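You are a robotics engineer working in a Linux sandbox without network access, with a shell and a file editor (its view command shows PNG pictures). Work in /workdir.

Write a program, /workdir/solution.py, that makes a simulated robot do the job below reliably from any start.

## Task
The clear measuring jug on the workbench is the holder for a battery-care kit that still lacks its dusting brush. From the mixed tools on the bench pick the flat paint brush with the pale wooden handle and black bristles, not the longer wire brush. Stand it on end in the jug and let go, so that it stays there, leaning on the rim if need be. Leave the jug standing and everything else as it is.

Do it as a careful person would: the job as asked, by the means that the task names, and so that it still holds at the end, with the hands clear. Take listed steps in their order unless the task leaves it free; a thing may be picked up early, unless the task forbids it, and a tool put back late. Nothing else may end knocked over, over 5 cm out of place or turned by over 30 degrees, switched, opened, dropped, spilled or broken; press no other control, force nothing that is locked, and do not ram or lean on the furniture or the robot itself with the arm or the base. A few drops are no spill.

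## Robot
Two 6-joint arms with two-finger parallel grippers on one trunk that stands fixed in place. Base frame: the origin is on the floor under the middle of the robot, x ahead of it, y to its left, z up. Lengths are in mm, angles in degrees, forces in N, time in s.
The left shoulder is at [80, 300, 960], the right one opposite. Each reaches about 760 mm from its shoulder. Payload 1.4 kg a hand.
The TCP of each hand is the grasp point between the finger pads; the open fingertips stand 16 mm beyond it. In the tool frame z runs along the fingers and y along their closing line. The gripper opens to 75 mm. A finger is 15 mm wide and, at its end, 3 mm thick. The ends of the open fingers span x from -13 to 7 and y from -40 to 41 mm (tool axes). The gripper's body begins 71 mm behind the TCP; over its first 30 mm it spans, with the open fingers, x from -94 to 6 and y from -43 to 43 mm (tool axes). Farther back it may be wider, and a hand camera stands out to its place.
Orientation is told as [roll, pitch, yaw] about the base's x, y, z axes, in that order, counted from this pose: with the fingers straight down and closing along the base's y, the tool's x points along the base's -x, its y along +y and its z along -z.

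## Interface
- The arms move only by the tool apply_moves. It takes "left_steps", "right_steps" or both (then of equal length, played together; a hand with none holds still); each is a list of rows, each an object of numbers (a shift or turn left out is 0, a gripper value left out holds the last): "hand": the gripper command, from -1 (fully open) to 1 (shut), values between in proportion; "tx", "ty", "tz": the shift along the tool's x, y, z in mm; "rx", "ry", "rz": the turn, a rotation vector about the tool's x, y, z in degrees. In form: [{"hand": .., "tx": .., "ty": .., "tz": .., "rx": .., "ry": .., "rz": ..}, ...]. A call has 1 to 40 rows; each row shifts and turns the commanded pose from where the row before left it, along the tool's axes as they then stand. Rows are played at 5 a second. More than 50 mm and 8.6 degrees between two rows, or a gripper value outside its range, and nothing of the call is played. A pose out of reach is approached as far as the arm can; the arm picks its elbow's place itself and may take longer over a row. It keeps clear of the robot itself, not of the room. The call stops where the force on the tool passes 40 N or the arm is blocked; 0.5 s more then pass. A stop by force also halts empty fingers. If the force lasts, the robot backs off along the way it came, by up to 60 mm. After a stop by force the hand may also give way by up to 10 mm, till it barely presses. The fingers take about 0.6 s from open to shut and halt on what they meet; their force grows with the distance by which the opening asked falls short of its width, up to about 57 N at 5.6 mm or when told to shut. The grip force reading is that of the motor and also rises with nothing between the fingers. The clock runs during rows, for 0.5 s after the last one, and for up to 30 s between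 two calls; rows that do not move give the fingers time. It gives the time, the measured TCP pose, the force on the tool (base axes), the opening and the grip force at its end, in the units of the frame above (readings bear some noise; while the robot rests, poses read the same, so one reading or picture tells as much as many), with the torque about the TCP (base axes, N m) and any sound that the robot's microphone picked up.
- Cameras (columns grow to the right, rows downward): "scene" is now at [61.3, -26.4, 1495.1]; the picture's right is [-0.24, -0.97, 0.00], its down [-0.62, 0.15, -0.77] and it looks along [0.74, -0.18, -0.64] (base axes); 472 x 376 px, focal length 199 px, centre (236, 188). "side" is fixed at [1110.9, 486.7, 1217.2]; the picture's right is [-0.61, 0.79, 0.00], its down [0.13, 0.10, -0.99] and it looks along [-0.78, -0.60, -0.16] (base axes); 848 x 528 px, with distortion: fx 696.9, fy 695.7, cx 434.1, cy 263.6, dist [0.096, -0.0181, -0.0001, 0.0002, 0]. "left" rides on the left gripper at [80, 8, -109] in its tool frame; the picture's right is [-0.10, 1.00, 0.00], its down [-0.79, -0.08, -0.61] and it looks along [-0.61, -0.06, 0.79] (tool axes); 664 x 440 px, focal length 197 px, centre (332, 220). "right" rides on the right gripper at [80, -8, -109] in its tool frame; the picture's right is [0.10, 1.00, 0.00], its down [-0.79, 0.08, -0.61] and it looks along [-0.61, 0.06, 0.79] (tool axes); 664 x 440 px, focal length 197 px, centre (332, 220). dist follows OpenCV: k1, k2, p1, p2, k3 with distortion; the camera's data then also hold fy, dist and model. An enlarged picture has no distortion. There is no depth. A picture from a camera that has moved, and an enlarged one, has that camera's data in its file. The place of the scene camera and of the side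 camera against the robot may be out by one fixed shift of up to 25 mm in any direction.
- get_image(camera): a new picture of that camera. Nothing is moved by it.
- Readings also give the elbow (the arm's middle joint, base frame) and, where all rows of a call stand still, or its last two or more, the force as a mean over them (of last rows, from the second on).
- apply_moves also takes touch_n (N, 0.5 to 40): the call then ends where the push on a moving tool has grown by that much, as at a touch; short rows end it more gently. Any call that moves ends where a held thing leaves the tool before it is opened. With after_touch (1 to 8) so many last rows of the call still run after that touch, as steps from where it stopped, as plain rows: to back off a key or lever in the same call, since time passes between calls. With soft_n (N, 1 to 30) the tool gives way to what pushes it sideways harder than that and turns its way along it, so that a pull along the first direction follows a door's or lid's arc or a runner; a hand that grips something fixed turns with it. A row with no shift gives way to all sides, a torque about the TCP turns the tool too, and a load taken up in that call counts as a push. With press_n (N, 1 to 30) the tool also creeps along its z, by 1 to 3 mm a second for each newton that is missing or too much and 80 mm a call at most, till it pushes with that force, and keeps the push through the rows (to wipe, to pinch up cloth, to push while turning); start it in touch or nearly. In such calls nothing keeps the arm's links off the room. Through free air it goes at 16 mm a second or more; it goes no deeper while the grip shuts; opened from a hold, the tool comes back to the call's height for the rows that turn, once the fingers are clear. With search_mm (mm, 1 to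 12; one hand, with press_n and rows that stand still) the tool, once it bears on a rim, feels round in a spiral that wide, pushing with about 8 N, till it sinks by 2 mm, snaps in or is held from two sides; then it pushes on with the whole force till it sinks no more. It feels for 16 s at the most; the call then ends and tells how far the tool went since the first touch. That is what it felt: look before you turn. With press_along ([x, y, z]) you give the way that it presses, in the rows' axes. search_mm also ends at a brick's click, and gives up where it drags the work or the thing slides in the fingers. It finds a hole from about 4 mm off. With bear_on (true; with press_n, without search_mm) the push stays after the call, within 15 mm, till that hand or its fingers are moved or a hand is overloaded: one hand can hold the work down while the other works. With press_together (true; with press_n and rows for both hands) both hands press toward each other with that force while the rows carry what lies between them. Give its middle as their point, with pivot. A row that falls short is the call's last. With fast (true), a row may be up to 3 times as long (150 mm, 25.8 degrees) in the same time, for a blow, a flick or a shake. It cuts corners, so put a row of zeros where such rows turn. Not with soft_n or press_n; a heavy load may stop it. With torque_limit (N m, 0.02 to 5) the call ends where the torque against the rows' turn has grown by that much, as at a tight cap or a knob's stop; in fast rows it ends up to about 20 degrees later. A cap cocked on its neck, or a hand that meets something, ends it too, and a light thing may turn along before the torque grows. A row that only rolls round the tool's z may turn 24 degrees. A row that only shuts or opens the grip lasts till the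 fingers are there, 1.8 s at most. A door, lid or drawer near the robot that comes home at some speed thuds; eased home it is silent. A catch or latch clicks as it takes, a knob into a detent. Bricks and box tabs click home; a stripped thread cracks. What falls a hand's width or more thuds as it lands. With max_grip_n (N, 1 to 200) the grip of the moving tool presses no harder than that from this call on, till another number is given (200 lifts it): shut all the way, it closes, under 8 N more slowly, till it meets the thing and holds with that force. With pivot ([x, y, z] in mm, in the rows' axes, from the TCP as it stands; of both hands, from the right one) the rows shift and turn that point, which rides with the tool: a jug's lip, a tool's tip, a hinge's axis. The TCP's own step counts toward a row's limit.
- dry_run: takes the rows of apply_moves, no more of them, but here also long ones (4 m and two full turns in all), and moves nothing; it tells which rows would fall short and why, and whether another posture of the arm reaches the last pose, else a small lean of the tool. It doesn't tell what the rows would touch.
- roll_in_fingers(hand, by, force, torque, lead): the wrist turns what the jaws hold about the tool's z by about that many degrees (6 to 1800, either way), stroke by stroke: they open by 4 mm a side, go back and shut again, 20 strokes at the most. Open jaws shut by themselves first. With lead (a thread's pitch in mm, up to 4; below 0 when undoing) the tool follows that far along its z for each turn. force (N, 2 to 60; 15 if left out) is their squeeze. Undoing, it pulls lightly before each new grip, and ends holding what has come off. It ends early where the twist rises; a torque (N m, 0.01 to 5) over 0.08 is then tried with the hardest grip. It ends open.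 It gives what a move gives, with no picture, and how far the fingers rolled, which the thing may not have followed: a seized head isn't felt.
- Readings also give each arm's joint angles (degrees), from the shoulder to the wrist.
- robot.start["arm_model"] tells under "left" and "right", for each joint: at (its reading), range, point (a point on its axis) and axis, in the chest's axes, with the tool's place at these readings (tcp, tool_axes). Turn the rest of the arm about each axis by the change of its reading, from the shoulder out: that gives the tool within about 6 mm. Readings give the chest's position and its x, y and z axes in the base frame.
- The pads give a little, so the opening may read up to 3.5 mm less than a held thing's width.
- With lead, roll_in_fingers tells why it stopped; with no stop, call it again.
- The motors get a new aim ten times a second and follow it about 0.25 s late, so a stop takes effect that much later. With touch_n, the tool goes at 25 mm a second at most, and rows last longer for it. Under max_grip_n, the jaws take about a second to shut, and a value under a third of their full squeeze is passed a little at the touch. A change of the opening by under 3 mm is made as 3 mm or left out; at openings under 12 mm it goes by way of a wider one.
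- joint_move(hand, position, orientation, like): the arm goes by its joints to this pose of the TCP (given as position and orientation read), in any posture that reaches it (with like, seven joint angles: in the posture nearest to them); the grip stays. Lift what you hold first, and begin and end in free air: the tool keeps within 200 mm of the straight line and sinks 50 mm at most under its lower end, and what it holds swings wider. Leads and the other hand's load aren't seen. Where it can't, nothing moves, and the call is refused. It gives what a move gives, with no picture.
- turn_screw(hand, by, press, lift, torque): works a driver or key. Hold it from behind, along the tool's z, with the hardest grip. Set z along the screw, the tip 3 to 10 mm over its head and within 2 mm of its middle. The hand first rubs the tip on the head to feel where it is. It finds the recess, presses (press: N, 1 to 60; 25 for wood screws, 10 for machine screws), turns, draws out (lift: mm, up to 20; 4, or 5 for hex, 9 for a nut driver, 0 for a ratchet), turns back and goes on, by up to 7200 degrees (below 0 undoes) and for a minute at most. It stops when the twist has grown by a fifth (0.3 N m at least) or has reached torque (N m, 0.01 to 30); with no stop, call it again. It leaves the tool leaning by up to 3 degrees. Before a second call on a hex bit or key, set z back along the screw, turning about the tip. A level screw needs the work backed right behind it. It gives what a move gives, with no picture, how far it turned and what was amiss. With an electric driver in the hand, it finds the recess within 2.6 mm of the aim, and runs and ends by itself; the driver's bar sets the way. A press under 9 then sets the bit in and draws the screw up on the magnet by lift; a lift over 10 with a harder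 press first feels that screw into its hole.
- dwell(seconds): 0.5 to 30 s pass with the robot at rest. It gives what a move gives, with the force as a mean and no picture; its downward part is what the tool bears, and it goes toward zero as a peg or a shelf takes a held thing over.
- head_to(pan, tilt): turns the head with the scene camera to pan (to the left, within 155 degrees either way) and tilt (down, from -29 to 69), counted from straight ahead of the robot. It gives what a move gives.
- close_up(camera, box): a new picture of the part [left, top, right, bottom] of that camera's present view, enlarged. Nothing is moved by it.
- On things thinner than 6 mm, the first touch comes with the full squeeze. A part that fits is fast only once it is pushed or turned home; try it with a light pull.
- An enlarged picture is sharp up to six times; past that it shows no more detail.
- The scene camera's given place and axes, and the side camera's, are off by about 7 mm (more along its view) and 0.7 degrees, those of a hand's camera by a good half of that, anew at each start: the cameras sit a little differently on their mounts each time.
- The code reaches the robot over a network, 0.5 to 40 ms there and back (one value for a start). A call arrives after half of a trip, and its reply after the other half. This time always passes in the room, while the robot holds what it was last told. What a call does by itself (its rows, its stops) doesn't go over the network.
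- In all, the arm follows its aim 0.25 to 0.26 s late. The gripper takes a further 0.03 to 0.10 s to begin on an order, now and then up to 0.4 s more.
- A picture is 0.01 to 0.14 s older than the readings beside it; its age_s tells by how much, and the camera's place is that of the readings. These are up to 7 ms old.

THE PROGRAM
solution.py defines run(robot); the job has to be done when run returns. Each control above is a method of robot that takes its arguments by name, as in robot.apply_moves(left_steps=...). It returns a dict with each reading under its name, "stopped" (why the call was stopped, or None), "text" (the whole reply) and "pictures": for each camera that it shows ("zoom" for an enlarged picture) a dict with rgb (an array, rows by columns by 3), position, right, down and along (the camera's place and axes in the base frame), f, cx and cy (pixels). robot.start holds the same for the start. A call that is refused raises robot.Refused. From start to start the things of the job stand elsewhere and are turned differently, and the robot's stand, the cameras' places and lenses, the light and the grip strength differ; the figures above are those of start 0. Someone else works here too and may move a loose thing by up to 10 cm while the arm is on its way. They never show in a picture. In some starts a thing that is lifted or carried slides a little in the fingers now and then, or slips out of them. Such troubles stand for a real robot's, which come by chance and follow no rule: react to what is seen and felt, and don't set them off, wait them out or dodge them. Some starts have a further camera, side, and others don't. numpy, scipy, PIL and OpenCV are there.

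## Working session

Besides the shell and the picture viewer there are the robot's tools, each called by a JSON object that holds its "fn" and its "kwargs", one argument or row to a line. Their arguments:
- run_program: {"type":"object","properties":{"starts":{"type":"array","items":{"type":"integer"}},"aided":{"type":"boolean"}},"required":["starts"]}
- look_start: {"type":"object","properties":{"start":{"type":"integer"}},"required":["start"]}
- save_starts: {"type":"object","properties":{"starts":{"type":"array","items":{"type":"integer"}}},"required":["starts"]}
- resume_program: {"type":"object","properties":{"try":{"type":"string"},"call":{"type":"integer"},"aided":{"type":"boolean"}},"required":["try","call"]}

Start 0 reads:
time: 0.0
left_position: [398.3, 299.5, 885.8]
left_orientation: [0.4, -0.3, -0.5]
left_force: [1.1, -0.4, 0.4]
left_torque: [0.01, -0.03, -0.02]
left_opening: 74.9
left_gripper_force: 0.0
left_joint angles: [0.3, 26.7, 0.0, 93.1, 59.9, 90.4, -0.2]
left_elbow: [197.8, 299.1, 1196.0]
right_position: [398.5, -303.4, 884.5]
right_orientation: [-0.4, -0.4, -0.1]
right_force: [0.2, -0.1, 0.7]
right_torque: [-0.01, -0.01, -0.03]
right_opening: 74.9
right_gripper_force: 0.0
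right_joint angles: [-0.3, 26.7, 0.0, 93.3, 59.6, 90.4, -0.2]
right_elbow: [198.9, -301.0, 1195.8]
chest position: [0.1, -0.2, 960.1]
chest axes: [[1.0, 0.0, 0.0], [0.0, 1.0, 0.0], [0.0, 0.0, 1.0]]
head pan, tilt: [-13.8, 40.0]
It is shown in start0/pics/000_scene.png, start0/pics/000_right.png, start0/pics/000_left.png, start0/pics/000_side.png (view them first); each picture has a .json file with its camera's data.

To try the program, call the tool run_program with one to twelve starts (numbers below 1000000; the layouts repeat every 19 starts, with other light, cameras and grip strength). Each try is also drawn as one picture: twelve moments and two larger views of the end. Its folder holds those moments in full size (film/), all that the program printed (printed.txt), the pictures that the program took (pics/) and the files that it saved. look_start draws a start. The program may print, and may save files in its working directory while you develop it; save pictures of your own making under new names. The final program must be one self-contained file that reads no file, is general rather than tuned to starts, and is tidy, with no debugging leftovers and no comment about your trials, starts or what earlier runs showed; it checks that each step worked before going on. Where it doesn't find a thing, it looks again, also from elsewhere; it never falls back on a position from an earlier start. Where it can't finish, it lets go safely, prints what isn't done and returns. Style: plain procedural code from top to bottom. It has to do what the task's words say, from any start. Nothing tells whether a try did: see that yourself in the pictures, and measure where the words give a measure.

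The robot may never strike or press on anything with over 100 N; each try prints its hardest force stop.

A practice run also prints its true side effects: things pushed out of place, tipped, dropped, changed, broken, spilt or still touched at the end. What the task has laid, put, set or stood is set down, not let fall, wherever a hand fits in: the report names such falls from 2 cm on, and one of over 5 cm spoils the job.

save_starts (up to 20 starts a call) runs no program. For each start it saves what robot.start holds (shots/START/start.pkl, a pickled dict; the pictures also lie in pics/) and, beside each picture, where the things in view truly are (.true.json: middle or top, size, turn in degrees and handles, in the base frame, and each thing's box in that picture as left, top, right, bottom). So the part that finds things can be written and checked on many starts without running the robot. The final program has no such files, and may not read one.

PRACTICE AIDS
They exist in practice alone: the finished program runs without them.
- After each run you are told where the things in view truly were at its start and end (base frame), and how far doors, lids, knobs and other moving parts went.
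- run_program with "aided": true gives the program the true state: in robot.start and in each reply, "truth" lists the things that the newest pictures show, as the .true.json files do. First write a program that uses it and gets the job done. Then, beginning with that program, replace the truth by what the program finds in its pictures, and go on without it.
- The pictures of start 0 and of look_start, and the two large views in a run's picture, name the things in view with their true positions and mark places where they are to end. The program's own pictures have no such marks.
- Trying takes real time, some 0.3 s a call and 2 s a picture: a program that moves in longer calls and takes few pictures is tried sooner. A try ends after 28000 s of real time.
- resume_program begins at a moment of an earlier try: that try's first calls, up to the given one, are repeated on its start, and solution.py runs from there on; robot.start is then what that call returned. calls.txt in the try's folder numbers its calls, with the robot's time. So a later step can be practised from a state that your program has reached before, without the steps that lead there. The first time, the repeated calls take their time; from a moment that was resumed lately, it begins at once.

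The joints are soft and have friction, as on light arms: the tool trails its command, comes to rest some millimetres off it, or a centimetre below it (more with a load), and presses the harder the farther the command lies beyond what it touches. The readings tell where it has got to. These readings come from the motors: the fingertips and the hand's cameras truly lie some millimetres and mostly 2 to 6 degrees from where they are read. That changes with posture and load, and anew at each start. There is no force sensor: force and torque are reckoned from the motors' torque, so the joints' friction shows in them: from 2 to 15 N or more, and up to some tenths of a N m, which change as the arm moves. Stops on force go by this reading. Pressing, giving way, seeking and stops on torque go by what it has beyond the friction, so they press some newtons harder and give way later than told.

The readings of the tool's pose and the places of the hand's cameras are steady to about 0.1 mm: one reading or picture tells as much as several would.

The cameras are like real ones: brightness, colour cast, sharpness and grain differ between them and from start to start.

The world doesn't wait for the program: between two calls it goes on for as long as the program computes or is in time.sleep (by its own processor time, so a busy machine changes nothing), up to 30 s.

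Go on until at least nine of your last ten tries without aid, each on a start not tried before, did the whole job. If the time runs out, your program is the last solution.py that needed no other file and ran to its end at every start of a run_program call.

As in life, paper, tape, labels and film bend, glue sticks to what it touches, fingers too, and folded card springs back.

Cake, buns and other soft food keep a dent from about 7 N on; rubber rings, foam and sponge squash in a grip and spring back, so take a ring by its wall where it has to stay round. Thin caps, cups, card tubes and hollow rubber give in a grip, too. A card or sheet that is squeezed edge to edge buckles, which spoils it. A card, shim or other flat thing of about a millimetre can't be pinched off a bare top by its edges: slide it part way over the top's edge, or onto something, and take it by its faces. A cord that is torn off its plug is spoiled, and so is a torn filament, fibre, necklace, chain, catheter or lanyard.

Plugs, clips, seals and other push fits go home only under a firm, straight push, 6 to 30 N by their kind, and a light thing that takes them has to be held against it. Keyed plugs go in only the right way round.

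```bash
cd /workdir; ls -laR . | head -50; cat start0/pics/*.json; nproc; free -g; python3 -V; python3 -c "import cv2, scipy, numpy; print(cv2.__version__, scipy.__version__, numpy.__version__)"; pip list 2>/dev/null
```

```text
.:
total 16
drwxr-xr-x  4 agent agent 4096 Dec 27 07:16 .
drwxr-xr-x 22 root  root  4096 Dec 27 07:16 ..
drwxr-xr-x  2 agent agent 4096 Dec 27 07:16 pics
drwxr-xr-x  3 agent agent 4096 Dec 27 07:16 start0

./pics:
total 8
drwxr-xr-x 2 agent agent 4096 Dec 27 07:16 .
drwxr-xr-x 4 agent agent 4096 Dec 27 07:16 ..

./start0:
total 12
drwxr-xr-x 3 agent agent 4096 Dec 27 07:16 .
drwxr-xr-x 4 agent agent 4096 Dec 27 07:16 ..
drwxr-xr-x 2 agent agent 4096 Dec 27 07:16 pics

./start0/pics:
total 1524
drwxr-xr-x 2 agent agent   4096 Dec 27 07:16 .
drwxr-xr-x 3 agent agent   4096 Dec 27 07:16 ..
-rw-r--r-- 1 agent agent    195 Jan  1  1970 000_left.json
-rw-r--r-- 1 agent agent 362276 Jan  1  1970 000_left.png
-rw-r--r-- 1 agent agent    195 Jan  1  1970 000_right.json
-rw-r--r-- 1 agent agent 341659 Jan  1  1970 000_right.png
-rw-r--r-- 1 agent agent    195 Jan  1  1970 000_scene.json
-rw-r--r-- 1 agent agent 281794 Jan  1  1970 000_scene.png
-rw-r--r-- 1 agent agent    274 Jan  1  1970 000_side.json
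-rw-r--r-- 1 agent agent 540736 Jan  1  1970 000_side.png
{"position": [317.7, 308.6, 994.1], "right": [0.1047, 0.9945, 0.0076], "down": [0.7821, -0.0871, 0.617], "along": [0.6143, -0.0587, -0.7868], "f": 197.4, "cx": 332.0, "cy": 220.0, "age_s": 0.028}{"position": [317.9, -310.6, 993.2], "right": [-0.0964, 0.9953, -0.0082], "down": [0.782, 0.0808, 0.618], "along": [0.6158, 0.0532, -0.7861], "f": 197.4, "cx": 332.0, "cy": 220.0, "age_s": 0.046}{"position": [61.3, -26.4, 1495.1], "right": [-0.2388, -0.9711, 0.0], "down": [-0.6239, 0.1534, -0.7663], "along": [0.7441, -0.183, -0.6425], "f": 199.4, "cx": 236.0, "cy": 188.0, "age_s": 0.052}{"position": [1110.9, 486.7, 1217.2], "right": [-0.6077, 0.7942, 0.0], "down": [0.1295, 0.0991, -0.9866], "along": [-0.7836, -0.5995, -0.163], "f": 696.9, "cx": 434.1, "cy": 263.6, "fy": 695.7, "dist": [0.096, -0.0181, -0.0001, 0.0002, 0], "model": "radial", "age_s": 0.039}2
               total        used        free      shared  buff/cache   available
Mem:               3           0           3           0           0           3
Swap:              0           0           0
Python 3.13.15
4.12.0 1.16.1 2.3.5
```

View /workdir/start0/pics/000_scene.png

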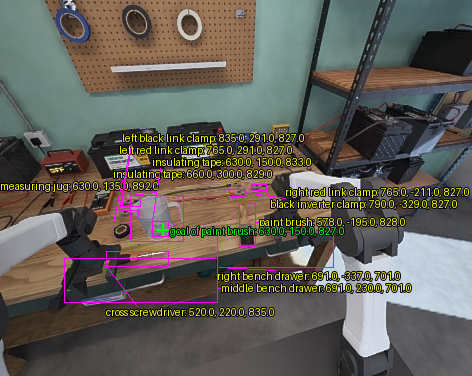

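View /workdir/start0/pics/000_right.png

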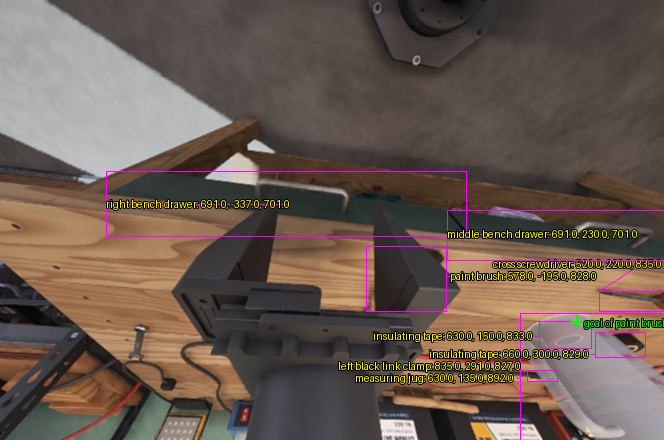

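View /workdir/start0/pics/000_left.png

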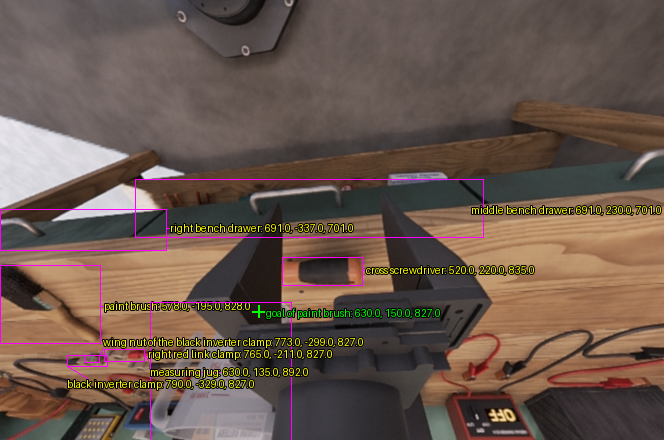

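View /workdir/start0/pics/000_side.png

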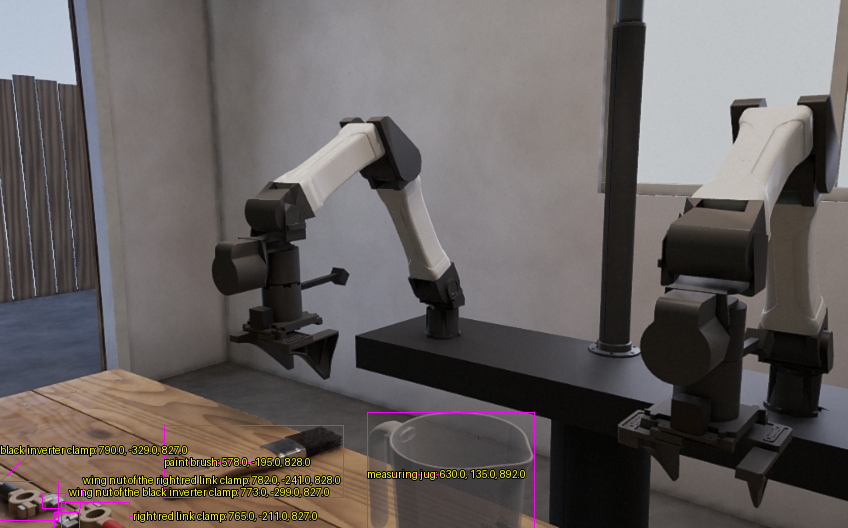

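{"fn": "save_starts", "kwargs": {
  "starts": [0,1,2,3,4,5,6,7,8,9,10,11,12,13,14,15,16,17,18,19]
}}

```text
shots/0: start.pkl, pics/000_scene.true.json, pics/000_right.true.json, pics/000_left.true.json, pics/000_side.true.json
shots/1: start.pkl, pics/000_scene.true.json, pics/000_right.true.json, pics/000_left.true.json, pics/000_side.true.json
shots/2: start.pkl, pics/000_scene.true.json, pics/000_right.true.json, pics/000_left.true.json, pics/000_side.true.json
shots/3: start.pkl, pics/000_scene.true.json, pics/000_right.true.json, pics/000_left.true.json, pics/000_side.true.json
shots/4: start.pkl, pics/000_scene.true.json, pics/000_right.true.json, pics/000_left.true.json, pics/000_side.true.json
shots/5: start.pkl, pics/000_scene.true.json, pics/000_right.true.json, pics/000_left.true.json, pics/000_side.true.json
shots/6: start.pkl, pics/000_scene.true.json, pics/000_right.true.json, pics/000_left.true.json, pics/000_side.true.json
shots/7: start.pkl, pics/000_scene.true.json, pics/000_right.true.json, pics/000_left.true.json, pics/000_side.true.json
shots/8: start.pkl, pics/000_scene.true.json, pics/000_right.true.json, pics/000_left.true.json, pics/000_side.true.json
shots/9: start.pkl, pics/000_scene.true.json, pics/000_right.true.json, pics/000_left.true.json, pics/000_side.true.json
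shots/10: start.pkl, pics/000_scene.true.json, pics/000_right.true.json, pics/000_left.true.json, pics/000_side.true.json
shots/11: start.pkl, pics/000_scene.true.json, pics/000_right.true.json, pics/000_left.true.json, pics/000_side.true.json
shots/12: start.pkl, pics/000_scene.true.json, pics/000_right.true.json, pics/000_left.true.json, pics/000_side.true.json
shots/13: start.pkl, pics/000_scene.true.json, pics/000_right.true.json, pics/000_left.true.json, pics/000_side.true.json
shots/14: start.pkl, pics/000_scene.true.json, pics/000_right.true.json, pics/000_left.true.json, pics/000_side.true.json
shots/15: start.pkl, pics/000_scene.true.json, pics/000_right.true.json, pics/000_left.true.json, pics/000_side.true.json
shots/16: start.pkl, pics/000_scene.true.json, pics/000_right.true.json, pics/000_left.true.json, pics/000_side.true.json
shots/17: start.pkl, pics/000_scene.true.json, pics/000_right.true.json, pics/000_left.true.json, pics/000_side.true.json
shots/18: start.pkl, pics/000_scene.true.json, pics/000_right.true.json, pics/000_left.true.json, pics/000_side.true.json
shots/19: start.pkl, pics/000_scene.true.json, pics/000_right.true.json, pics/000_left.true.json, pics/000_side.true.json
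```

```bash
cd /workdir; ls shots/0 shots/0/pics; cat shots/0/pics/000_scene.true.json; echo; python3 -c "
import pickle
d=pickle.load(open('shots/0/start.pkl','rb'))
for k,v in d.items():
    if k=='pictures':
        for c,p in v.items(): print(c,{a:(b.shape if a=='rgb' else b) for a,b in p.items()})
    else: print(k,':',v)
"
```

```text
shots/0:
pics
start.pkl

shots/0/pics:
000_left.json
000_left.png
000_left.true.json
000_right.json
000_right.png
000_right.true.json
000_scene.json
000_scene.png
000_scene.true.json
000_side.json
000_side.png
000_side.true.json
{"time_s": 0.0, "things": [{"name": "paint brush", "centre": [578.0, -195.0, 828.0], "size": [220.0, 51.0, 17.0], "yaw": 169.0, "tilt": 0, "foot_top_z": [820.0, 837.0], "handles": [[641.0, -207.0, 828.0]], "box": [239, 203, 255, 246]}, {"name": "measuring jug", "centre": [630.0, 135.0, 892.0], "size": [173.0, 120.0, 145.0], "yaw": -90.0, "tilt": 0, "foot_top_z": [820.0, 965.0], "handles": [[630.0, 55.0, 900.0]], "box": [130, 195, 183, 241]}, {"name": "cross screwdriver", "centre": [520.0, 220.0, 835.0], "size": [204.0, 34.0, 31.0], "yaw": -90.0, "tilt": 0, "foot_top_z": [820.0, 851.0], "handles": [[520.0, 276.0, 835.0]], "box": [106, 251, 168, 266]}, {"name": "insulating tape", "centre": [660.0, 300.0, 829.0], "size": [62.0, 62.0, 19.0], "yaw": -90.0, "tilt": 0, "foot_top_z": [820.0, 839.0], "box": [113, 223, 131, 239]}, {"name": "insulating tape", "centre": [630.0, 150.0, 833.0], "size": [62.0, 62.0, 19.0], "yaw": -90.0, "tilt": 0, "foot_top_z": [824.0, 843.0], "box": [152, 221, 168, 236]}, {"name": "right bench drawer", "centre": [691.0, -337.0, 701.0], "handles": [[463.0, -337.0, 720.0]], "moves": "slides", "axis": [-1.0, 0.0, 0.0], "now": 0.0, "shut_open": [0.0, 360.0], "box": [217, 231, 333, 267]}, {"name":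 "middle bench drawer", "centre": [691.0, 230.0, 701.0], "handles": [[463.0, 230.0, 720.0]], "moves": "slides", "axis": [-1.0, 0.0, 0.0], "now": 0.0, "shut_open": [0.0, 360.0], "box": [64, 258, 217, 302]}, {"name": "left red link clamp", "centre": [765.0, 291.0, 827.0], "size": [74.0, 30.0, 14.0], "yaw": -90.0, "tilt": 0, "foot_top_z": [820.0, 834.0], "box": [119, 210, 138, 217]}, {"name": "wing nut of the black inverter clamp", "centre": [773.0, -299.0, 827.0], "handles": [[768.0, -299.0, 827.0]], "moves": "turns", "axis": [1.0, 0.0, 0.0], "pivot": [780.0, -299.0, 827.0], "now": 0.0, "shut_open": [0.0, 180.0]}, {"name": "right red link clamp", "centre": [765.0, -211.0, 827.0], "size": [74.0, 30.0, 14.0], "yaw": 90.0, "tilt": 0, "foot_top_z": [820.0, 834.0], "box": [229, 189, 245, 196]}, {"name": "wing nut of the right red link clamp", "centre": [782.0, -241.0, 828.0], "handles": [[787.0, -241.0, 828.0]], "moves": "turns", "axis": [-1.0, 0.0, 0.0], "pivot": [775.0, -241.0, 828.0], "now": -0.0, "shut_open": [0.0, 180.0]}, {"name": "black inverter clamp", "centre": [790.0, -329.0, 827.0], "size": [74.0, 30.0, 14.0], "yaw": -90.0, "tilt": 0, "foot_top_z": [820.0, 834.0], "box": [251, 184, 266, 190]}, {"name": "left black link clamp", "centre": [835.0, 291.0, 827.0], "size": [74.0, 30.0, 14.0], "yaw": -90.0, "tilt": 0, "foot_top_z": [820.0, 834.0], "box": [122, 199, 140, 206]}]}
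stopped : None
text : time: 0.0
left_position: [398.3, 299.5, 885.8]
left_orientation: [0.4, -0.3, -0.5]
left_force: [1.1, -0.4, 0.4]
left_torque: [0.01, -0.03, -0.02]
left_opening: 74.9
left_gripper_force: 0.0
left_joint angles: [0.3, 26.7, 0.0, 93.1, 59.9, 90.4, -0.2]
left_elbow: [197.8, 299.1, 1196.0]
right_position: [398.5, -303.4, 884.5]
right_orientation: [-0.4, -0.4, -0.1]
right_force: [0.2, -0.1, 0.7]
right_torque: [-0.01, -0.01, -0.03]
right_opening: 74.9
right_gripper_force: 0.0
right_joint angles: [-0.3, 26.7, 0.0, 93.3, 59.6, 90.4, -0.2]
right_elbow: [198.9, -301.0, 1195.8]
chest position: [0.1, -0.2, 960.1]
chest axes: [[1.0, 0.0, 0.0], [0.0, 1.0, 0.0], [0.0, 0.0, 1.0]]
head pan, tilt: [-13.8, 40.0]
time : 0.0
left_position : [398.3, 299.5, 885.8]
left_orientation : [0.4, -0.3, -0.5]
left_force : [1.1, -0.4, 0.4]
left_torque : [0.01, -0.03, -0.02]
left_opening : 74.9
left_gripper_force : 0.0
left_joint angles : [0.3, 26.7, 0.0, 93.1, 59.9, 90.4, -0.2]
left_elbow : [197.8, 299.1, 1196.0]
right_position : [398.5, -303.4, 884.5]
right_orientation : [-0.4, -0.4, -0.1]
right_force : [0.2, -0.1, 0.7]
right_torque : [-0.01, -0.01, -0.03]
right_opening : 74.9
right_gripper_force : 0.0
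right_joint angles : [-0.3, 26.7, 0.0, 93.3, 59.6, 90.4, -0.2]
right_elbow : [198.9, -301.0, 1195.8]
chest position : [0.1, -0.2, 960.1]
chest axes : [[1.0, 0.0, 0.0], [0.0, 1.0, 0.0], [0.0, 0.0, 1.0]]
head pan, tilt : [-13.8, 40.0]
scene {'position': array([  61.3,  -26.4, 1495.1]), 'right': array([-0.2388, -0.9711,  0.    ]), 'down': array([-0.6239,  0.1534, -0.7663]), 'along': array([ 0.7441, -0.183 , -0.6425]), 'f': 199.4, 'cx': 236.0, 'cy': 188.0, 'age_s': 0.052, 'rgb': (376, 472, 3)}
right {'position': array([ 317.9, -310.6,  993.2]), 'right': array([-0.0964,  0.9953, -0.0082]), 'down': array([0.782 , 0.0808, 0.618 ]), 'along': array([ 0.6158,  0.0532, -0.7861]), 'f': 197.4, 'cx': 332.0, 'cy': 220.0, 'age_s': 0.046, 'rgb': (440, 664, 3)}
left {'position': array([317.7, 308.6, 994.1]), 'right': array([0.1047, 0.9945, 0.0076]), 'down': array([ 0.7821, -0.0871,  0.617 ]), 'along': array([ 0.6143, -0.0587, -0.7868]), 'f': 197.4, 'cx': 332.0, 'cy': 220.0, 'age_s': 0.028, 'rgb': (440, 664, 3)}
side {'position': array([1110.9,  486.7, 1217.2]), 'right': array([-0.6077,  0.7942,  0.    ]), 'down': array([ 0.1295,  0.0991, -0.9866]), 'along': array([-0.7836, -0.5995, -0.163 ]), 'f': 696.9, 'cx': 434.1, 'cy': 263.6, 'fy': 695.7, 'dist': array([ 0.096 , -0.0181, -0.0001,  0.0002,  0.    ]), 'model': 'radial', 'age_s': 0.039, 'rgb': (528, 848, 3)}
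arm_model : {'left': {'at': [0.27, 26.66, 0.0, 93.11, 59.89, 90.37, -0.19], 'range': [[-148.0, 173.0], [-88.0, 118.0], [0.0, 0.0], [2.0, 175.0], [-88.0, 88.0], [2.0, 178.0], [-118.0, 118.0]], 'point': [[60.0, 300.0, -40.9], [80.0, 299.9, 0.0], [80.0, 299.9, 0.0], [198.5, 299.3, 235.9], [440.9, 298.2, 166.4], [480.8, 298.0, 92.6], [441.6, 298.5, 57.1]], 'axis': [[0.0, 0.0, -1.0], [0.0046, 1.0, 0.0], [0.0, 0.0, 0.0], [0.0046, 1.0, 0.0], [0.0046, 1.0, 0.0], [1.0, -0.0046, 0.0059], [-0.0059, -0.0063, 1.0]], 'slides': [False, False, False, False, False, False, False], 'tcp': [398.3, 299.6, -74.2], 'tool_axes': [[-1.0, 0.0079, -0.0059], [0.0078, 1.0, 0.0064], [0.0059, 0.0063, -1.0]]}, 'right': {'at': [-0.31, 26.74, 0.0, 93.29, 59.58, 90.43, -0.23], 'range': [[-148.0, 173.0], [-88.0, 118.0], [0.0, 0.0], [2.0, 175.0], [-88.0, 88.0], [2.0, 178.0], [-118.0, 118.0]], 'point': [[60.0, -300.0, -40.9], [80.0, -300.1, 0.0], [80.0, -300.1, 0.0], [198.8, -300.7, 235.8], [440.9, -302.0, 165.1], [480.9, -302.2, 91.4], [441.7, -302.3, 55.8]], 'axis': [[0.0, 0.0, 1.0], [0.0053, 1.0, 0.0], [0.0, 0.0, 0.0], [0.0053, 1.0, 0.0], [0.0053, 1.0, 0.0], [-1.0, 0.0053, -0.0069], [0.0068, -0.0075, -0.9999]], 'slides': [False, False, False, False, False, False, False], 'tcp': [398.6, -303.2, -75.5], 'tool_axes': [[-1.0, 0.0014, -0.0068], [0.0015, 1.0, -0.0075], [0.0068, -0.0075, -0.9999]]}}
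```

```bash
cd /workdir; cat > summ.py <<'E'
import json,pickle,glob,sys,os
for s in sorted(int(x) for x in os.listdir('shots')):
    d=pickle.load(open(f'shots/{s}/start.pkl','rb'))
    th={}
    for f in glob.glob(f'shots/{s}/pics/*.true.json'):
        for t in json.load(open(f))['things']:
            th[(t['name'],tuple(t['centre']))]=t
    print('==',s,list(d['pictures']),d['head pan, tilt'],d['chest position'],d['left_position'],d['right_position'], [ (p['f'],p['rgb'].shape) for p in d['pictures'].values()])
    for (n,c),t in sorted(th.items()):
        if any(k in n for k in('brush','jug','tape','screwd','wire')) or not any(k in n for k in ('clamp','drawer')): print('   ',n,c,t.get('size'),t.get('yaw'),t.get('foot_top_z'),t.get('handles'))
E
python3 summ.py
python3 -c "
from PIL import Image
W=Image.new('RGB',(472*4,376*5))
for s in range(20):
    im=Image.open(f'shots/{s}/pics/000_scene.png');W.paste(im,(472*(s%4),376*(s//4)))
W.save('m.png')"
```

```text
== 0 ['scene', 'right', 'left', 'side'] [-13.8, 40.0] [0.1, -0.2, 960.1] [398.3, 299.5, 885.8] [398.5, -303.4, 884.5] [(199.4, (376, 472, 3)), (197.4, (440, 664, 3)), (197.4, (440, 664, 3)), (696.9, (528, 848, 3))]
    cross screwdriver (520.0, 220.0, 835.0) [204.0, 34.0, 31.0] -90.0 [820.0, 851.0] [[520.0, 276.0, 835.0]]
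    insulating tape (630.0, 150.0, 833.0) [62.0, 62.0, 19.0] -90.0 [824.0, 843.0] None
    insulating tape (660.0, 300.0, 829.0) [62.0, 62.0, 19.0] -90.0 [820.0, 839.0] None
    measuring jug (630.0, 135.0, 892.0) [173.0, 120.0, 145.0] -90.0 [820.0, 965.0] [[630.0, 55.0, 900.0]]
    paint brush (578.0, -195.0, 828.0) [220.0, 51.0, 17.0] 169.0 [820.0, 837.0] [[641.0, -207.0, 828.0]]
== 1 ['scene', 'right', 'left', 'side'] [-3.7, 58.7] [0.1, -0.1, 960.0] [397.9, 301.5, 885.2] [397.1, -303.0, 884.1] [(198.8, (376, 472, 3)), (197.4, (440, 664, 3)), (197.4, (440, 664, 3)), (545.9, (528, 848, 3))]
    cross screwdriver (470.0, 170.0, 835.0) [204.0, 34.0, 31.0] -90.0 [820.0, 851.0] [[470.0, 226.0, 835.0]]
    insulating tape (580.0, 100.0, 833.0) [62.0, 62.0, 19.0] -90.0 [824.0, 843.0] None
    insulating tape (610.0, 250.0, 829.0) [62.0, 62.0, 19.0] -90.0 [820.0, 839.0] None
    measuring jug (580.0, 85.0, 892.0) [173.0, 120.0, 145.0] -90.0 [820.0, 965.0] [[580.0, 5.0, 900.0]]
    multimeter dial (785.0, 365.0, 861.0) None None None [[785.0, 365.0, 868.0]]
    paint brush (571.0, -119.0, 828.0) [220.0, 51.0, 17.0] -8.0 [820.0, 837.0] [[507.0, -110.0, 828.0]]
== 2 ['scene', 'right', 'left', 'side'] [7.6, 52.2] [0.1, 0.1, 960.1] [399.7, 300.4, 892.2] [398.0, -301.4, 884.1] [(212.1, (376, 472, 3)), (197.4, (440, 664, 3)), (197.4, (440, 664, 3)), (532.4, (528, 848, 3))]
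    cross screwdriver (420.0, 120.0, 835.0) [204.0, 34.0, 31.0] -90.0 [820.0, 851.0] [[420.0, 176.0, 835.0]]
    insulating tape (530.0, 50.0, 833.0) [62.0, 62.0, 19.0] -90.0 [824.0, 843.0] None
    insulating tape (560.0, 200.0, 829.0) [62.0, 62.0, 19.0] -90.0 [820.0, 839.0] None
    measuring jug (530.0, 35.0, 892.0) [173.0, 120.0, 145.0] -90.0 [820.0, 965.0] [[530.0, -45.0, 900.0]]
    multimeter (766.0, 315.0, 837.0) [82.0, 172.0, 34.0] -90.0 [820.0, 854.0] None
    multimeter dial (735.0, 315.0, 861.0) None None None [[735.0, 315.0, 868.0]]
    paint brush (529.0, -140.0, 828.0) [220.0, 51.0, 17.0] -161.0 [820.0, 837.0] [[590.0, -119.0, 828.0]]
== 3 ['scene', 'right', 'left', 'side'] [-13.6, 50.0] [-0.1, 0.0, 960.0] [396.9, 299.4, 884.9] [397.4, -297.7, 884.3] [(202.2, (376, 472, 3)), (197.4, (440, 664, 3)), (197.4, (440, 664, 3)), (517.8, (528, 848, 3))]
    cross screwdriver (520.0, 170.0, 835.0) [204.0, 34.0, 31.0] -90.0 [820.0, 851.0] [[520.0, 226.0, 835.0]]
    insulating tape (630.0, 100.0, 833.0) [62.0, 62.0, 19.0] -90.0 [824.0, 843.0] None
    insulating tape (660.0, 250.0, 829.0) [62.0, 62.0, 19.0] -90.0 [820.0, 839.0] None
    measuring jug (630.0, 85.0, 892.0) [173.0, 120.0, 145.0] -90.0 [820.0, 965.0] [[630.0, 5.0, 900.0]]
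    multimeter dial (835.0, 365.0, 861.0) None None None [[835.0, 365.0, 868.0]]
    paint brush (595.0, -251.0, 828.0) [220.0, 51.0, 17.0] -18.0 [820.0, 837.0] [[534.0, -231.0, 828.0]]
== 4 ['scene', 'right', 'left', 'side'] [1.0, 37.6] [-0.2, 0.0, 960.0] [397.6, 300.7, 886.2] [399.1, -300.4, 884.5] [(224.3, (376, 472, 3)), (197.4, (440, 664, 3)), (197.4, (440, 664, 3)), (530.5, (528, 848, 3))]
    cross screwdriver (470.0, 170.0, 835.0) [204.0, 34.0, 31.0] -90.0 [820.0, 851.0] [[470.0, 226.0, 835.0]]
    insulating tape (580.0, 100.0, 833.0) [62.0, 62.0, 19.0] -90.0 [824.0, 843.0] None
    insulating tape (610.0, 250.0, 829.0) [62.0, 62.0, 19.0] -90.0 [820.0, 839.0] None
    measuring jug (580.0, 85.0, 892.0) [173.0, 120.0, 145.0] -90.0 [820.0, 965.0] [[580.0, 5.0, 900.0]]
    multimeter dial (785.0, 365.0, 861.0) None None None [[785.0, 365.0, 868.0]]
    paint brush (577.0, -230.0, 828.0) [220.0, 51.0, 17.0] 82.0 [820.0, 837.0] [[568.0, -294.0, 828.0]]
== 5 ['scene', 'right', 'left', 'side'] [2.3, 40.9] [-0.1, 0.0, 960.3] [393.7, 299.0, 889.9] [394.0, -300.7, 884.3] [(232.4, (376, 472, 3)), (197.4, (440, 664, 3)), (197.4, (440, 664, 3)), (506.2, (528, 848, 3))]
    cross screwdriver (520.0, 170.0, 835.0) [204.0, 34.0, 31.0] -90.0 [820.0, 851.0] [[520.0, 226.0, 835.0]]
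    insulating tape (630.0, 100.0, 833.0) [62.0, 62.0, 19.0] -90.0 [824.0, 843.0] None
    insulating tape (660.0, 250.0, 829.0) [62.0, 62.0, 19.0] -90.0 [820.0, 839.0] None
    measuring jug (630.0, 85.0, 892.0) [173.0, 120.0, 145.0] -90.0 [820.0, 965.0] [[630.0, 5.0, 900.0]]
    multimeter dial (835.0, 365.0, 861.0) None None None [[835.0, 365.0, 868.0]]
    paint brush (639.0, -196.0, 828.0) [220.0, 51.0, 17.0] -130.0 [820.0, 837.0] [[681.0, -147.0, 828.0]]
== 6 ['scene', 'right', 'left', 'side'] [-13.0, 61.2] [0.1, -0.1, 959.8] [397.9, 299.8, 885.1] [396.6, -297.3, 884.2] [(179.2, (376, 472, 3)), (197.4, (440, 664, 3)), (197.4, (440, 664, 3)), (645.2, (528, 848, 3))]
    cross screwdriver (420.0, 170.0, 835.0) [204.0, 34.0, 31.0] -90.0 [820.0, 851.0] [[420.0, 226.0, 835.0]]
    insulating tape (530.0, 100.0, 833.0) [62.0, 62.0, 19.0] -90.0 [824.0, 843.0] None
    insulating tape (560.0, 250.0, 829.0) [62.0, 62.0, 19.0] -90.0 [820.0, 839.0] None
    measuring jug (530.0, 85.0, 892.0) [173.0, 120.0, 145.0] -90.0 [820.0, 965.0] [[530.0, 5.0, 900.0]]
    multimeter dial (735.0, 365.0, 861.0) None None None [[735.0, 365.0, 868.0]]
    paint brush (505.0, -90.0, 828.0) [220.0, 51.0, 17.0] 159.0 [820.0, 837.0] [[565.0, -113.0, 828.0]]
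== 7 ['scene', 'right', 'left', 'side'] [11.5, 53.7] [-0.1, -0.0, 959.9] [398.2, 302.0, 885.2] [396.9, -299.5, 884.6] [(237.4, (376, 472, 3)), (197.4, (440, 664, 3)), (197.4, (440, 664, 3)), (542.4, (528, 848, 3))]
    cross screwdriver (420.0, 220.0, 835.0) [204.0, 34.0, 31.0] -90.0 [820.0, 851.0] [[420.0, 276.0, 835.0]]
    insulating tape (530.0, 150.0, 833.0) [62.0, 62.0, 19.0] -90.0 [824.0, 843.0] None
    insulating tape (560.0, 300.0, 829.0) [62.0, 62.0, 19.0] -90.0 [820.0, 839.0] None
    measuring jug (530.0, 135.0, 892.0) [173.0, 120.0, 145.0] -90.0 [820.0, 965.0] [[530.0, 55.0, 900.0]]
    multimeter dial (735.0, 415.0, 861.0) None None None [[735.0, 415.0, 868.0]]
    paint brush (502.0, -110.0, 828.0) [220.0, 51.0, 17.0] -178.0 [820.0, 837.0] [[566.0, -108.0, 828.0]]
== 8 ['scene', 'right', 'left', 'side'] [1.3, 48.1] [-0.0, 0.1, 960.1] [396.8, 299.6, 885.2] [397.3, -299.9, 884.7] [(201.3, (376, 472, 3)), (197.4, (440, 664, 3)), (197.4, (440, 664, 3)), (696.9, (528, 848, 3))]
    cross screwdriver (420.0, 120.0, 835.0) [204.0, 34.0, 31.0] -90.0 [820.0, 851.0] [[420.0, 176.0, 835.0]]
    insulating tape (530.0, 50.0, 833.0) [62.0, 62.0, 19.0] -90.0 [824.0, 843.0] None
    insulating tape (560.0, 200.0, 829.0) [62.0, 62.0, 19.0] -90.0 [820.0, 839.0] None
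    measuring jug (530.0, 35.0, 892.0) [173.0, 120.0, 145.0] -90.0 [820.0, 965.0] [[530.0, -45.0, 900.0]]
    multimeter dial (735.0, 315.0, 861.0) None None None [[735.0, 315.0, 868.0]]
    paint brush (508.0, -260.0, 828.0) [220.0, 51.0, 17.0] 166.0 [820.0, 837.0] [[571.0, -275.0, 828.0]]
== 9 ['scene', 'right', 'left', 'side'] [-21.8, 50.5] [0.0, 0.1, 960.1] [396.3, 299.6, 885.0] [397.4, -299.8, 884.3] [(217.8, (376, 472, 3)), (197.4, (440, 664, 3)), (197.4, (440, 664, 3)), (696.9, (528, 848, 3))]
    cross screwdriver (470.0, 120.0, 835.0) [204.0, 34.0, 31.0] -90.0 [820.0, 851.0] [[470.0, 176.0, 835.0]]
    insulating tape (580.0, 50.0, 833.0) [62.0, 62.0, 19.0] -90.0 [824.0, 843.0] None
    insulating tape (610.0, 200.0, 829.0) [62.0, 62.0, 19.0] -90.0 [820.0, 839.0] None
    measuring jug (580.0, 35.0, 892.0) [173.0, 120.0, 145.0] -90.0 [820.0, 965.0] [[580.0, -45.0, 900.0]]
    multimeter dial (785.0, 315.0, 861.0) None None None [[785.0, 315.0, 868.0]]
    paint brush (496.0, -259.0, 828.0) [220.0, 51.0, 17.0] 54.0 [820.0, 837.0] [[458.0, -311.0, 828.0]]
    red link cable (723.0, -60.0, 826.0) None None None None
== 10 ['scene', 'right', 'left', 'side'] [-7.1, 59.0] [0.0, 0.0, 960.0] [397.1, 300.7, 885.4] [397.7, -301.3, 884.4] [(201.3, (376, 472, 3)), (197.4, (440, 664, 3)), (197.4, (440, 664, 3)), (503.4, (528, 848, 3))]
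    cross screwdriver (470.0, 170.0, 835.0) [204.0, 34.0, 31.0] -90.0 [820.0, 851.0] [[470.0, 226.0, 835.0]]
    insulating tape (580.0, 100.0, 833.0) [62.0, 62.0, 19.0] -90.0 [824.0, 843.0] None
    insulating tape (610.0, 250.0, 829.0) [62.0, 62.0, 19.0] -90.0 [820.0, 839.0] None
    measuring jug (580.0, 85.0, 892.0) [173.0, 120.0, 145.0] -90.0 [820.0, 965.0] [[580.0, 5.0, 900.0]]
    multimeter dial (785.0, 365.0, 861.0) None None None [[785.0, 365.0, 868.0]]
    paint brush (570.0, -195.0, 828.0) [220.0, 51.0, 17.0] -117.0 [820.0, 837.0] [[599.0, -138.0, 828.0]]
== 11 ['scene', 'right', 'left', 'side'] [10.4, 43.1] [0.1, 0.0, 959.9] [398.9, 299.6, 885.9] [396.8, -301.2, 884.2] [(215.9, (376, 472, 3)), (197.4, (440, 664, 3)), (197.4, (440, 664, 3)), (696.9, (528, 848, 3))]
    cross screwdriver (470.0, 220.0, 835.0) [204.0, 34.0, 31.0] -90.0 [820.0, 851.0] [[470.0, 276.0, 835.0]]
    insulating tape (580.0, 150.0, 833.0) [62.0, 62.0, 19.0] -90.0 [824.0, 843.0] None
    insulating tape (610.0, 300.0, 829.0) [62.0, 62.0, 19.0] -90.0 [820.0, 839.0] None
    measuring jug (580.0, 135.0, 892.0) [173.0, 120.0, 145.0] -90.0 [820.0, 965.0] [[580.0, 55.0, 900.0]]
    paint brush (561.0, -103.0, 828.0) [220.0, 51.0, 17.0] -90.0 [820.0, 837.0] [[561.0, -39.0, 828.0]]
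    red link cable (723.0, 40.0, 826.0) None None None None
== 12 ['scene', 'right', 'left', 'side'] [-20.1, 49.7] [-0.1, -0.1, 959.9] [398.5, 303.3, 885.9] [277.0, -584.7, 887.7] [(191.1, (376, 472, 3)), (197.4, (440, 664, 3)), (197.4, (440, 664, 3)), (606.5, (528, 848, 3))]
    cross screwdriver (470.0, 120.0, 835.0) [204.0, 34.0, 31.0] -90.0 [820.0, 851.0] [[470.0, 176.0, 835.0]]
    insulating tape (580.0, 50.0, 833.0) [62.0, 62.0, 19.0] -90.0 [824.0, 843.0] None
    insulating tape (610.0, 200.0, 829.0) [62.0, 62.0, 19.0] -90.0 [820.0, 839.0] None
    measuring jug (580.0, 35.0, 892.0) [173.0, 120.0, 145.0] -90.0 [820.0, 965.0] [[580.0, -45.0, 900.0]]
    multimeter (816.0, 315.0, 837.0) [82.0, 172.0, 34.0] -90.0 [820.0, 854.0] None
    multimeter dial (785.0, 315.0, 861.0) None None None [[785.0, 315.0, 868.0]]
    paint brush (540.0, -290.0, 828.0) [220.0, 51.0, 17.0] -160.0 [820.0, 837.0] [[601.0, -268.0, 828.0]]
== 13 ['scene', 'right', 'left', 'side'] [-6.0, 45.0] [-0.1, 0.0, 960.1] [397.9, 300.6, 884.9] [398.6, -302.8, 884.2] [(197.9, (376, 472, 3)), (197.4, (440, 664, 3)), (197.4, (440, 664, 3)), (696.9, (528, 848, 3))]
    cross screwdriver (470.0, 170.0, 835.0) [204.0, 34.0, 31.0] -90.0 [820.0, 851.0] [[470.0, 226.0, 835.0]]
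    insulating tape (580.0, 100.0, 833.0) [62.0, 62.0, 19.0] -90.0 [824.0, 843.0] None
    insulating tape (610.0, 250.0, 829.0) [62.0, 62.0, 19.0] -90.0 [820.0, 839.0] None
    measuring jug (580.0, 85.0, 892.0) [173.0, 120.0, 145.0] -90.0 [820.0, 965.0] [[580.0, 5.0, 900.0]]
    multimeter dial (785.0, 365.0, 861.0) None None None [[785.0, 365.0, 868.0]]
    paint brush (572.0, -137.0, 828.0) [220.0, 51.0, 17.0] -82.0 [820.0, 837.0] [[563.0, -73.0, 828.0]]
== 14 ['scene', 'right', 'left', 'side'] [3.2, 56.7] [0.0, -0.1, 960.0] [399.6, 297.2, 885.3] [396.4, -300.6, 884.3] [(195.0, (376, 472, 3)), (197.4, (440, 664, 3)), (197.4, (440, 664, 3)), (696.9, (528, 848, 3))]
    cross screwdriver (470.0, 220.0, 835.0) [204.0, 34.0, 31.0] -90.0 [820.0, 851.0] [[470.0, 276.0, 835.0]]
    insulating tape (580.0, 150.0, 833.0) [62.0, 62.0, 19.0] -90.0 [824.0, 843.0] None
    insulating tape (610.0, 300.0, 829.0) [62.0, 62.0, 19.0] -90.0 [820.0, 839.0] None
    measuring jug (580.0, 135.0, 892.0) [173.0, 120.0, 145.0] -90.0 [820.0, 965.0] [[580.0, 55.0, 900.0]]
    multimeter (816.0, 415.0, 837.0) [82.0, 172.0, 34.0] -90.0 [820.0, 854.0] None
    paint brush (498.0, -135.0, 828.0) [220.0, 51.0, 17.0] -55.0 [820.0, 837.0] [[461.0, -82.0, 828.0]]
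    red link cable (723.0, 40.0, 826.0) None None None None
== 15 ['scene', 'right', 'left', 'side'] [-16.2, 53.6] [-0.2, 0.1, 959.9] [396.8, 301.7, 885.5] [397.4, -297.8, 884.3] [(177.8, (376, 472, 3)), (197.4, (440, 664, 3)), (197.4, (440, 664, 3)), (497.7, (528, 848, 3))]
    cross screwdriver (470.0, 170.0, 835.0) [204.0, 34.0, 31.0] -90.0 [820.0, 851.0] [[470.0, 226.0, 835.0]]
    insulating tape (580.0, 100.0, 833.0) [62.0, 62.0, 19.0] -90.0 [824.0, 843.0] None
    insulating tape (610.0, 250.0, 829.0) [62.0, 62.0, 19.0] -90.0 [820.0, 839.0] None
    measuring jug (580.0, 85.0, 892.0) [173.0, 120.0, 145.0] -90.0 [820.0, 965.0] [[580.0, 5.0, 900.0]]
    multimeter dial (785.0, 365.0, 861.0) None None None [[785.0, 365.0, 868.0]]
    paint brush (560.0, -207.0, 828.0) [220.0, 51.0, 17.0] -127.0 [820.0, 837.0] [[598.0, -155.0, 828.0]]
== 16 ['scene', 'right', 'left', 'side'] [7.0, 54.2] [0.1, -0.1, 960.0] [397.9, 300.7, 884.3] [393.9, -297.8, 884.2] [(193.7, (376, 472, 3)), (197.4, (440, 664, 3)), (197.4, (440, 664, 3)), (696.9, (528, 848, 3))]
    cross screwdriver (520.0, 170.0, 835.0) [204.0, 34.0, 31.0] -90.0 [820.0, 851.0] [[520.0, 226.0, 835.0]]
    insulating tape (630.0, 100.0, 833.0) [62.0, 62.0, 19.0] -90.0 [824.0, 843.0] None
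    insulating tape (660.0, 250.0, 829.0) [62.0, 62.0, 19.0] -90.0 [820.0, 839.0] None
    measuring jug (630.0, 85.0, 892.0) [173.0, 120.0, 145.0] -90.0 [820.0, 965.0] [[630.0, 5.0, 900.0]]
    multimeter dial (835.0, 365.0, 861.0) None None None [[835.0, 365.0, 868.0]]
    paint brush (557.0, -177.0, 828.0) [220.0, 51.0, 17.0] -113.0 [820.0, 837.0] [[582.0, -118.0, 828.0]]
== 17 ['scene', 'right', 'left', 'side'] [14.2, 57.8] [-0.1, 0.1, 960.0] [397.7, 300.8, 885.3] [396.9, -300.5, 884.3] [(181.4, (376, 472, 3)), (197.4, (440, 664, 3)), (197.4, (440, 664, 3)), (696.9, (528, 848, 3))]
    cross screwdriver (420.0, 220.0, 835.0) [204.0, 34.0, 31.0] -90.0 [820.0, 851.0] [[420.0, 276.0, 835.0]]
    insulating tape (530.0, 150.0, 833.0) [62.0, 62.0, 19.0] -90.0 [824.0, 843.0] None
    insulating tape (560.0, 300.0, 829.0) [62.0, 62.0, 19.0] -90.0 [820.0, 839.0] None
    measuring jug (530.0, 135.0, 892.0) [173.0, 120.0, 145.0] -90.0 [820.0, 965.0] [[530.0, 55.0, 900.0]]
    paint brush (500.0, -204.0, 828.0) [220.0, 51.0, 17.0] -17.0 [820.0, 837.0] [[438.0, -185.0, 828.0]]
== 18 ['scene', 'right', 'left', 'side'] [0.2, 42.1] [0.2, -0.1, 960.1] [393.8, 300.6, 889.2] [398.7, -300.4, 884.2] [(189.9, (376, 472, 3)), (197.4, (440, 664, 3)), (197.4, (440, 664, 3)), (508.0, (528, 848, 3))]
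    cross screwdriver (470.0, 170.0, 835.0) [204.0, 34.0, 31.0] -90.0 [820.0, 851.0] [[470.0, 226.0, 835.0]]
    insulating tape (580.0, 100.0, 833.0) [62.0, 62.0, 19.0] -90.0 [824.0, 843.0] None
    insulating tape (610.0, 250.0, 829.0) [62.0, 62.0, 19.0] -90.0 [820.0, 839.0] None
    measuring jug (580.0, 85.0, 892.0) [173.0, 120.0, 145.0] -90.0 [820.0, 965.0] [[580.0, 5.0, 900.0]]
    multimeter dial (785.0, 365.0, 861.0) None None None [[785.0, 365.0, 868.0]]
    paint brush (559.0, -168.0, 828.0) [220.0, 51.0, 17.0] 71.0 [820.0, 837.0] [[538.0, -229.0, 828.0]]
== 19 ['scene', 'right', 'left', 'side'] [3.3, 51.0] [0.0, 0.1, 959.8] [398.4, 299.6, 887.5] [399.5, -299.5, 885.6] [(232.1, (376, 472, 3)), (197.4, (440, 664, 3)), (197.4, (440, 664, 3)), (696.9, (528, 848, 3))]
    cross screwdriver (520.0, 220.0, 835.0) [204.0, 34.0, 31.0] -90.0 [820.0, 851.0] [[520.0, 276.0, 835.0]]
    insulating tape (630.0, 150.0, 833.0) [62.0, 62.0, 19.0] -90.0 [824.0, 843.0] None
    insulating tape (660.0, 300.0, 829.0) [62.0, 62.0, 19.0] -90.0 [820.0, 839.0] None
    measuring jug (630.0, 135.0, 892.0) [173.0, 120.0, 145.0] -90.0 [820.0, 965.0] [[630.0, 55.0, 900.0]]
    paint brush (578.0, -195.0, 828.0) [220.0, 51.0, 17.0] 169.0 [820.0, 837.0] [[641.0, -207.0, 828.0]]
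```

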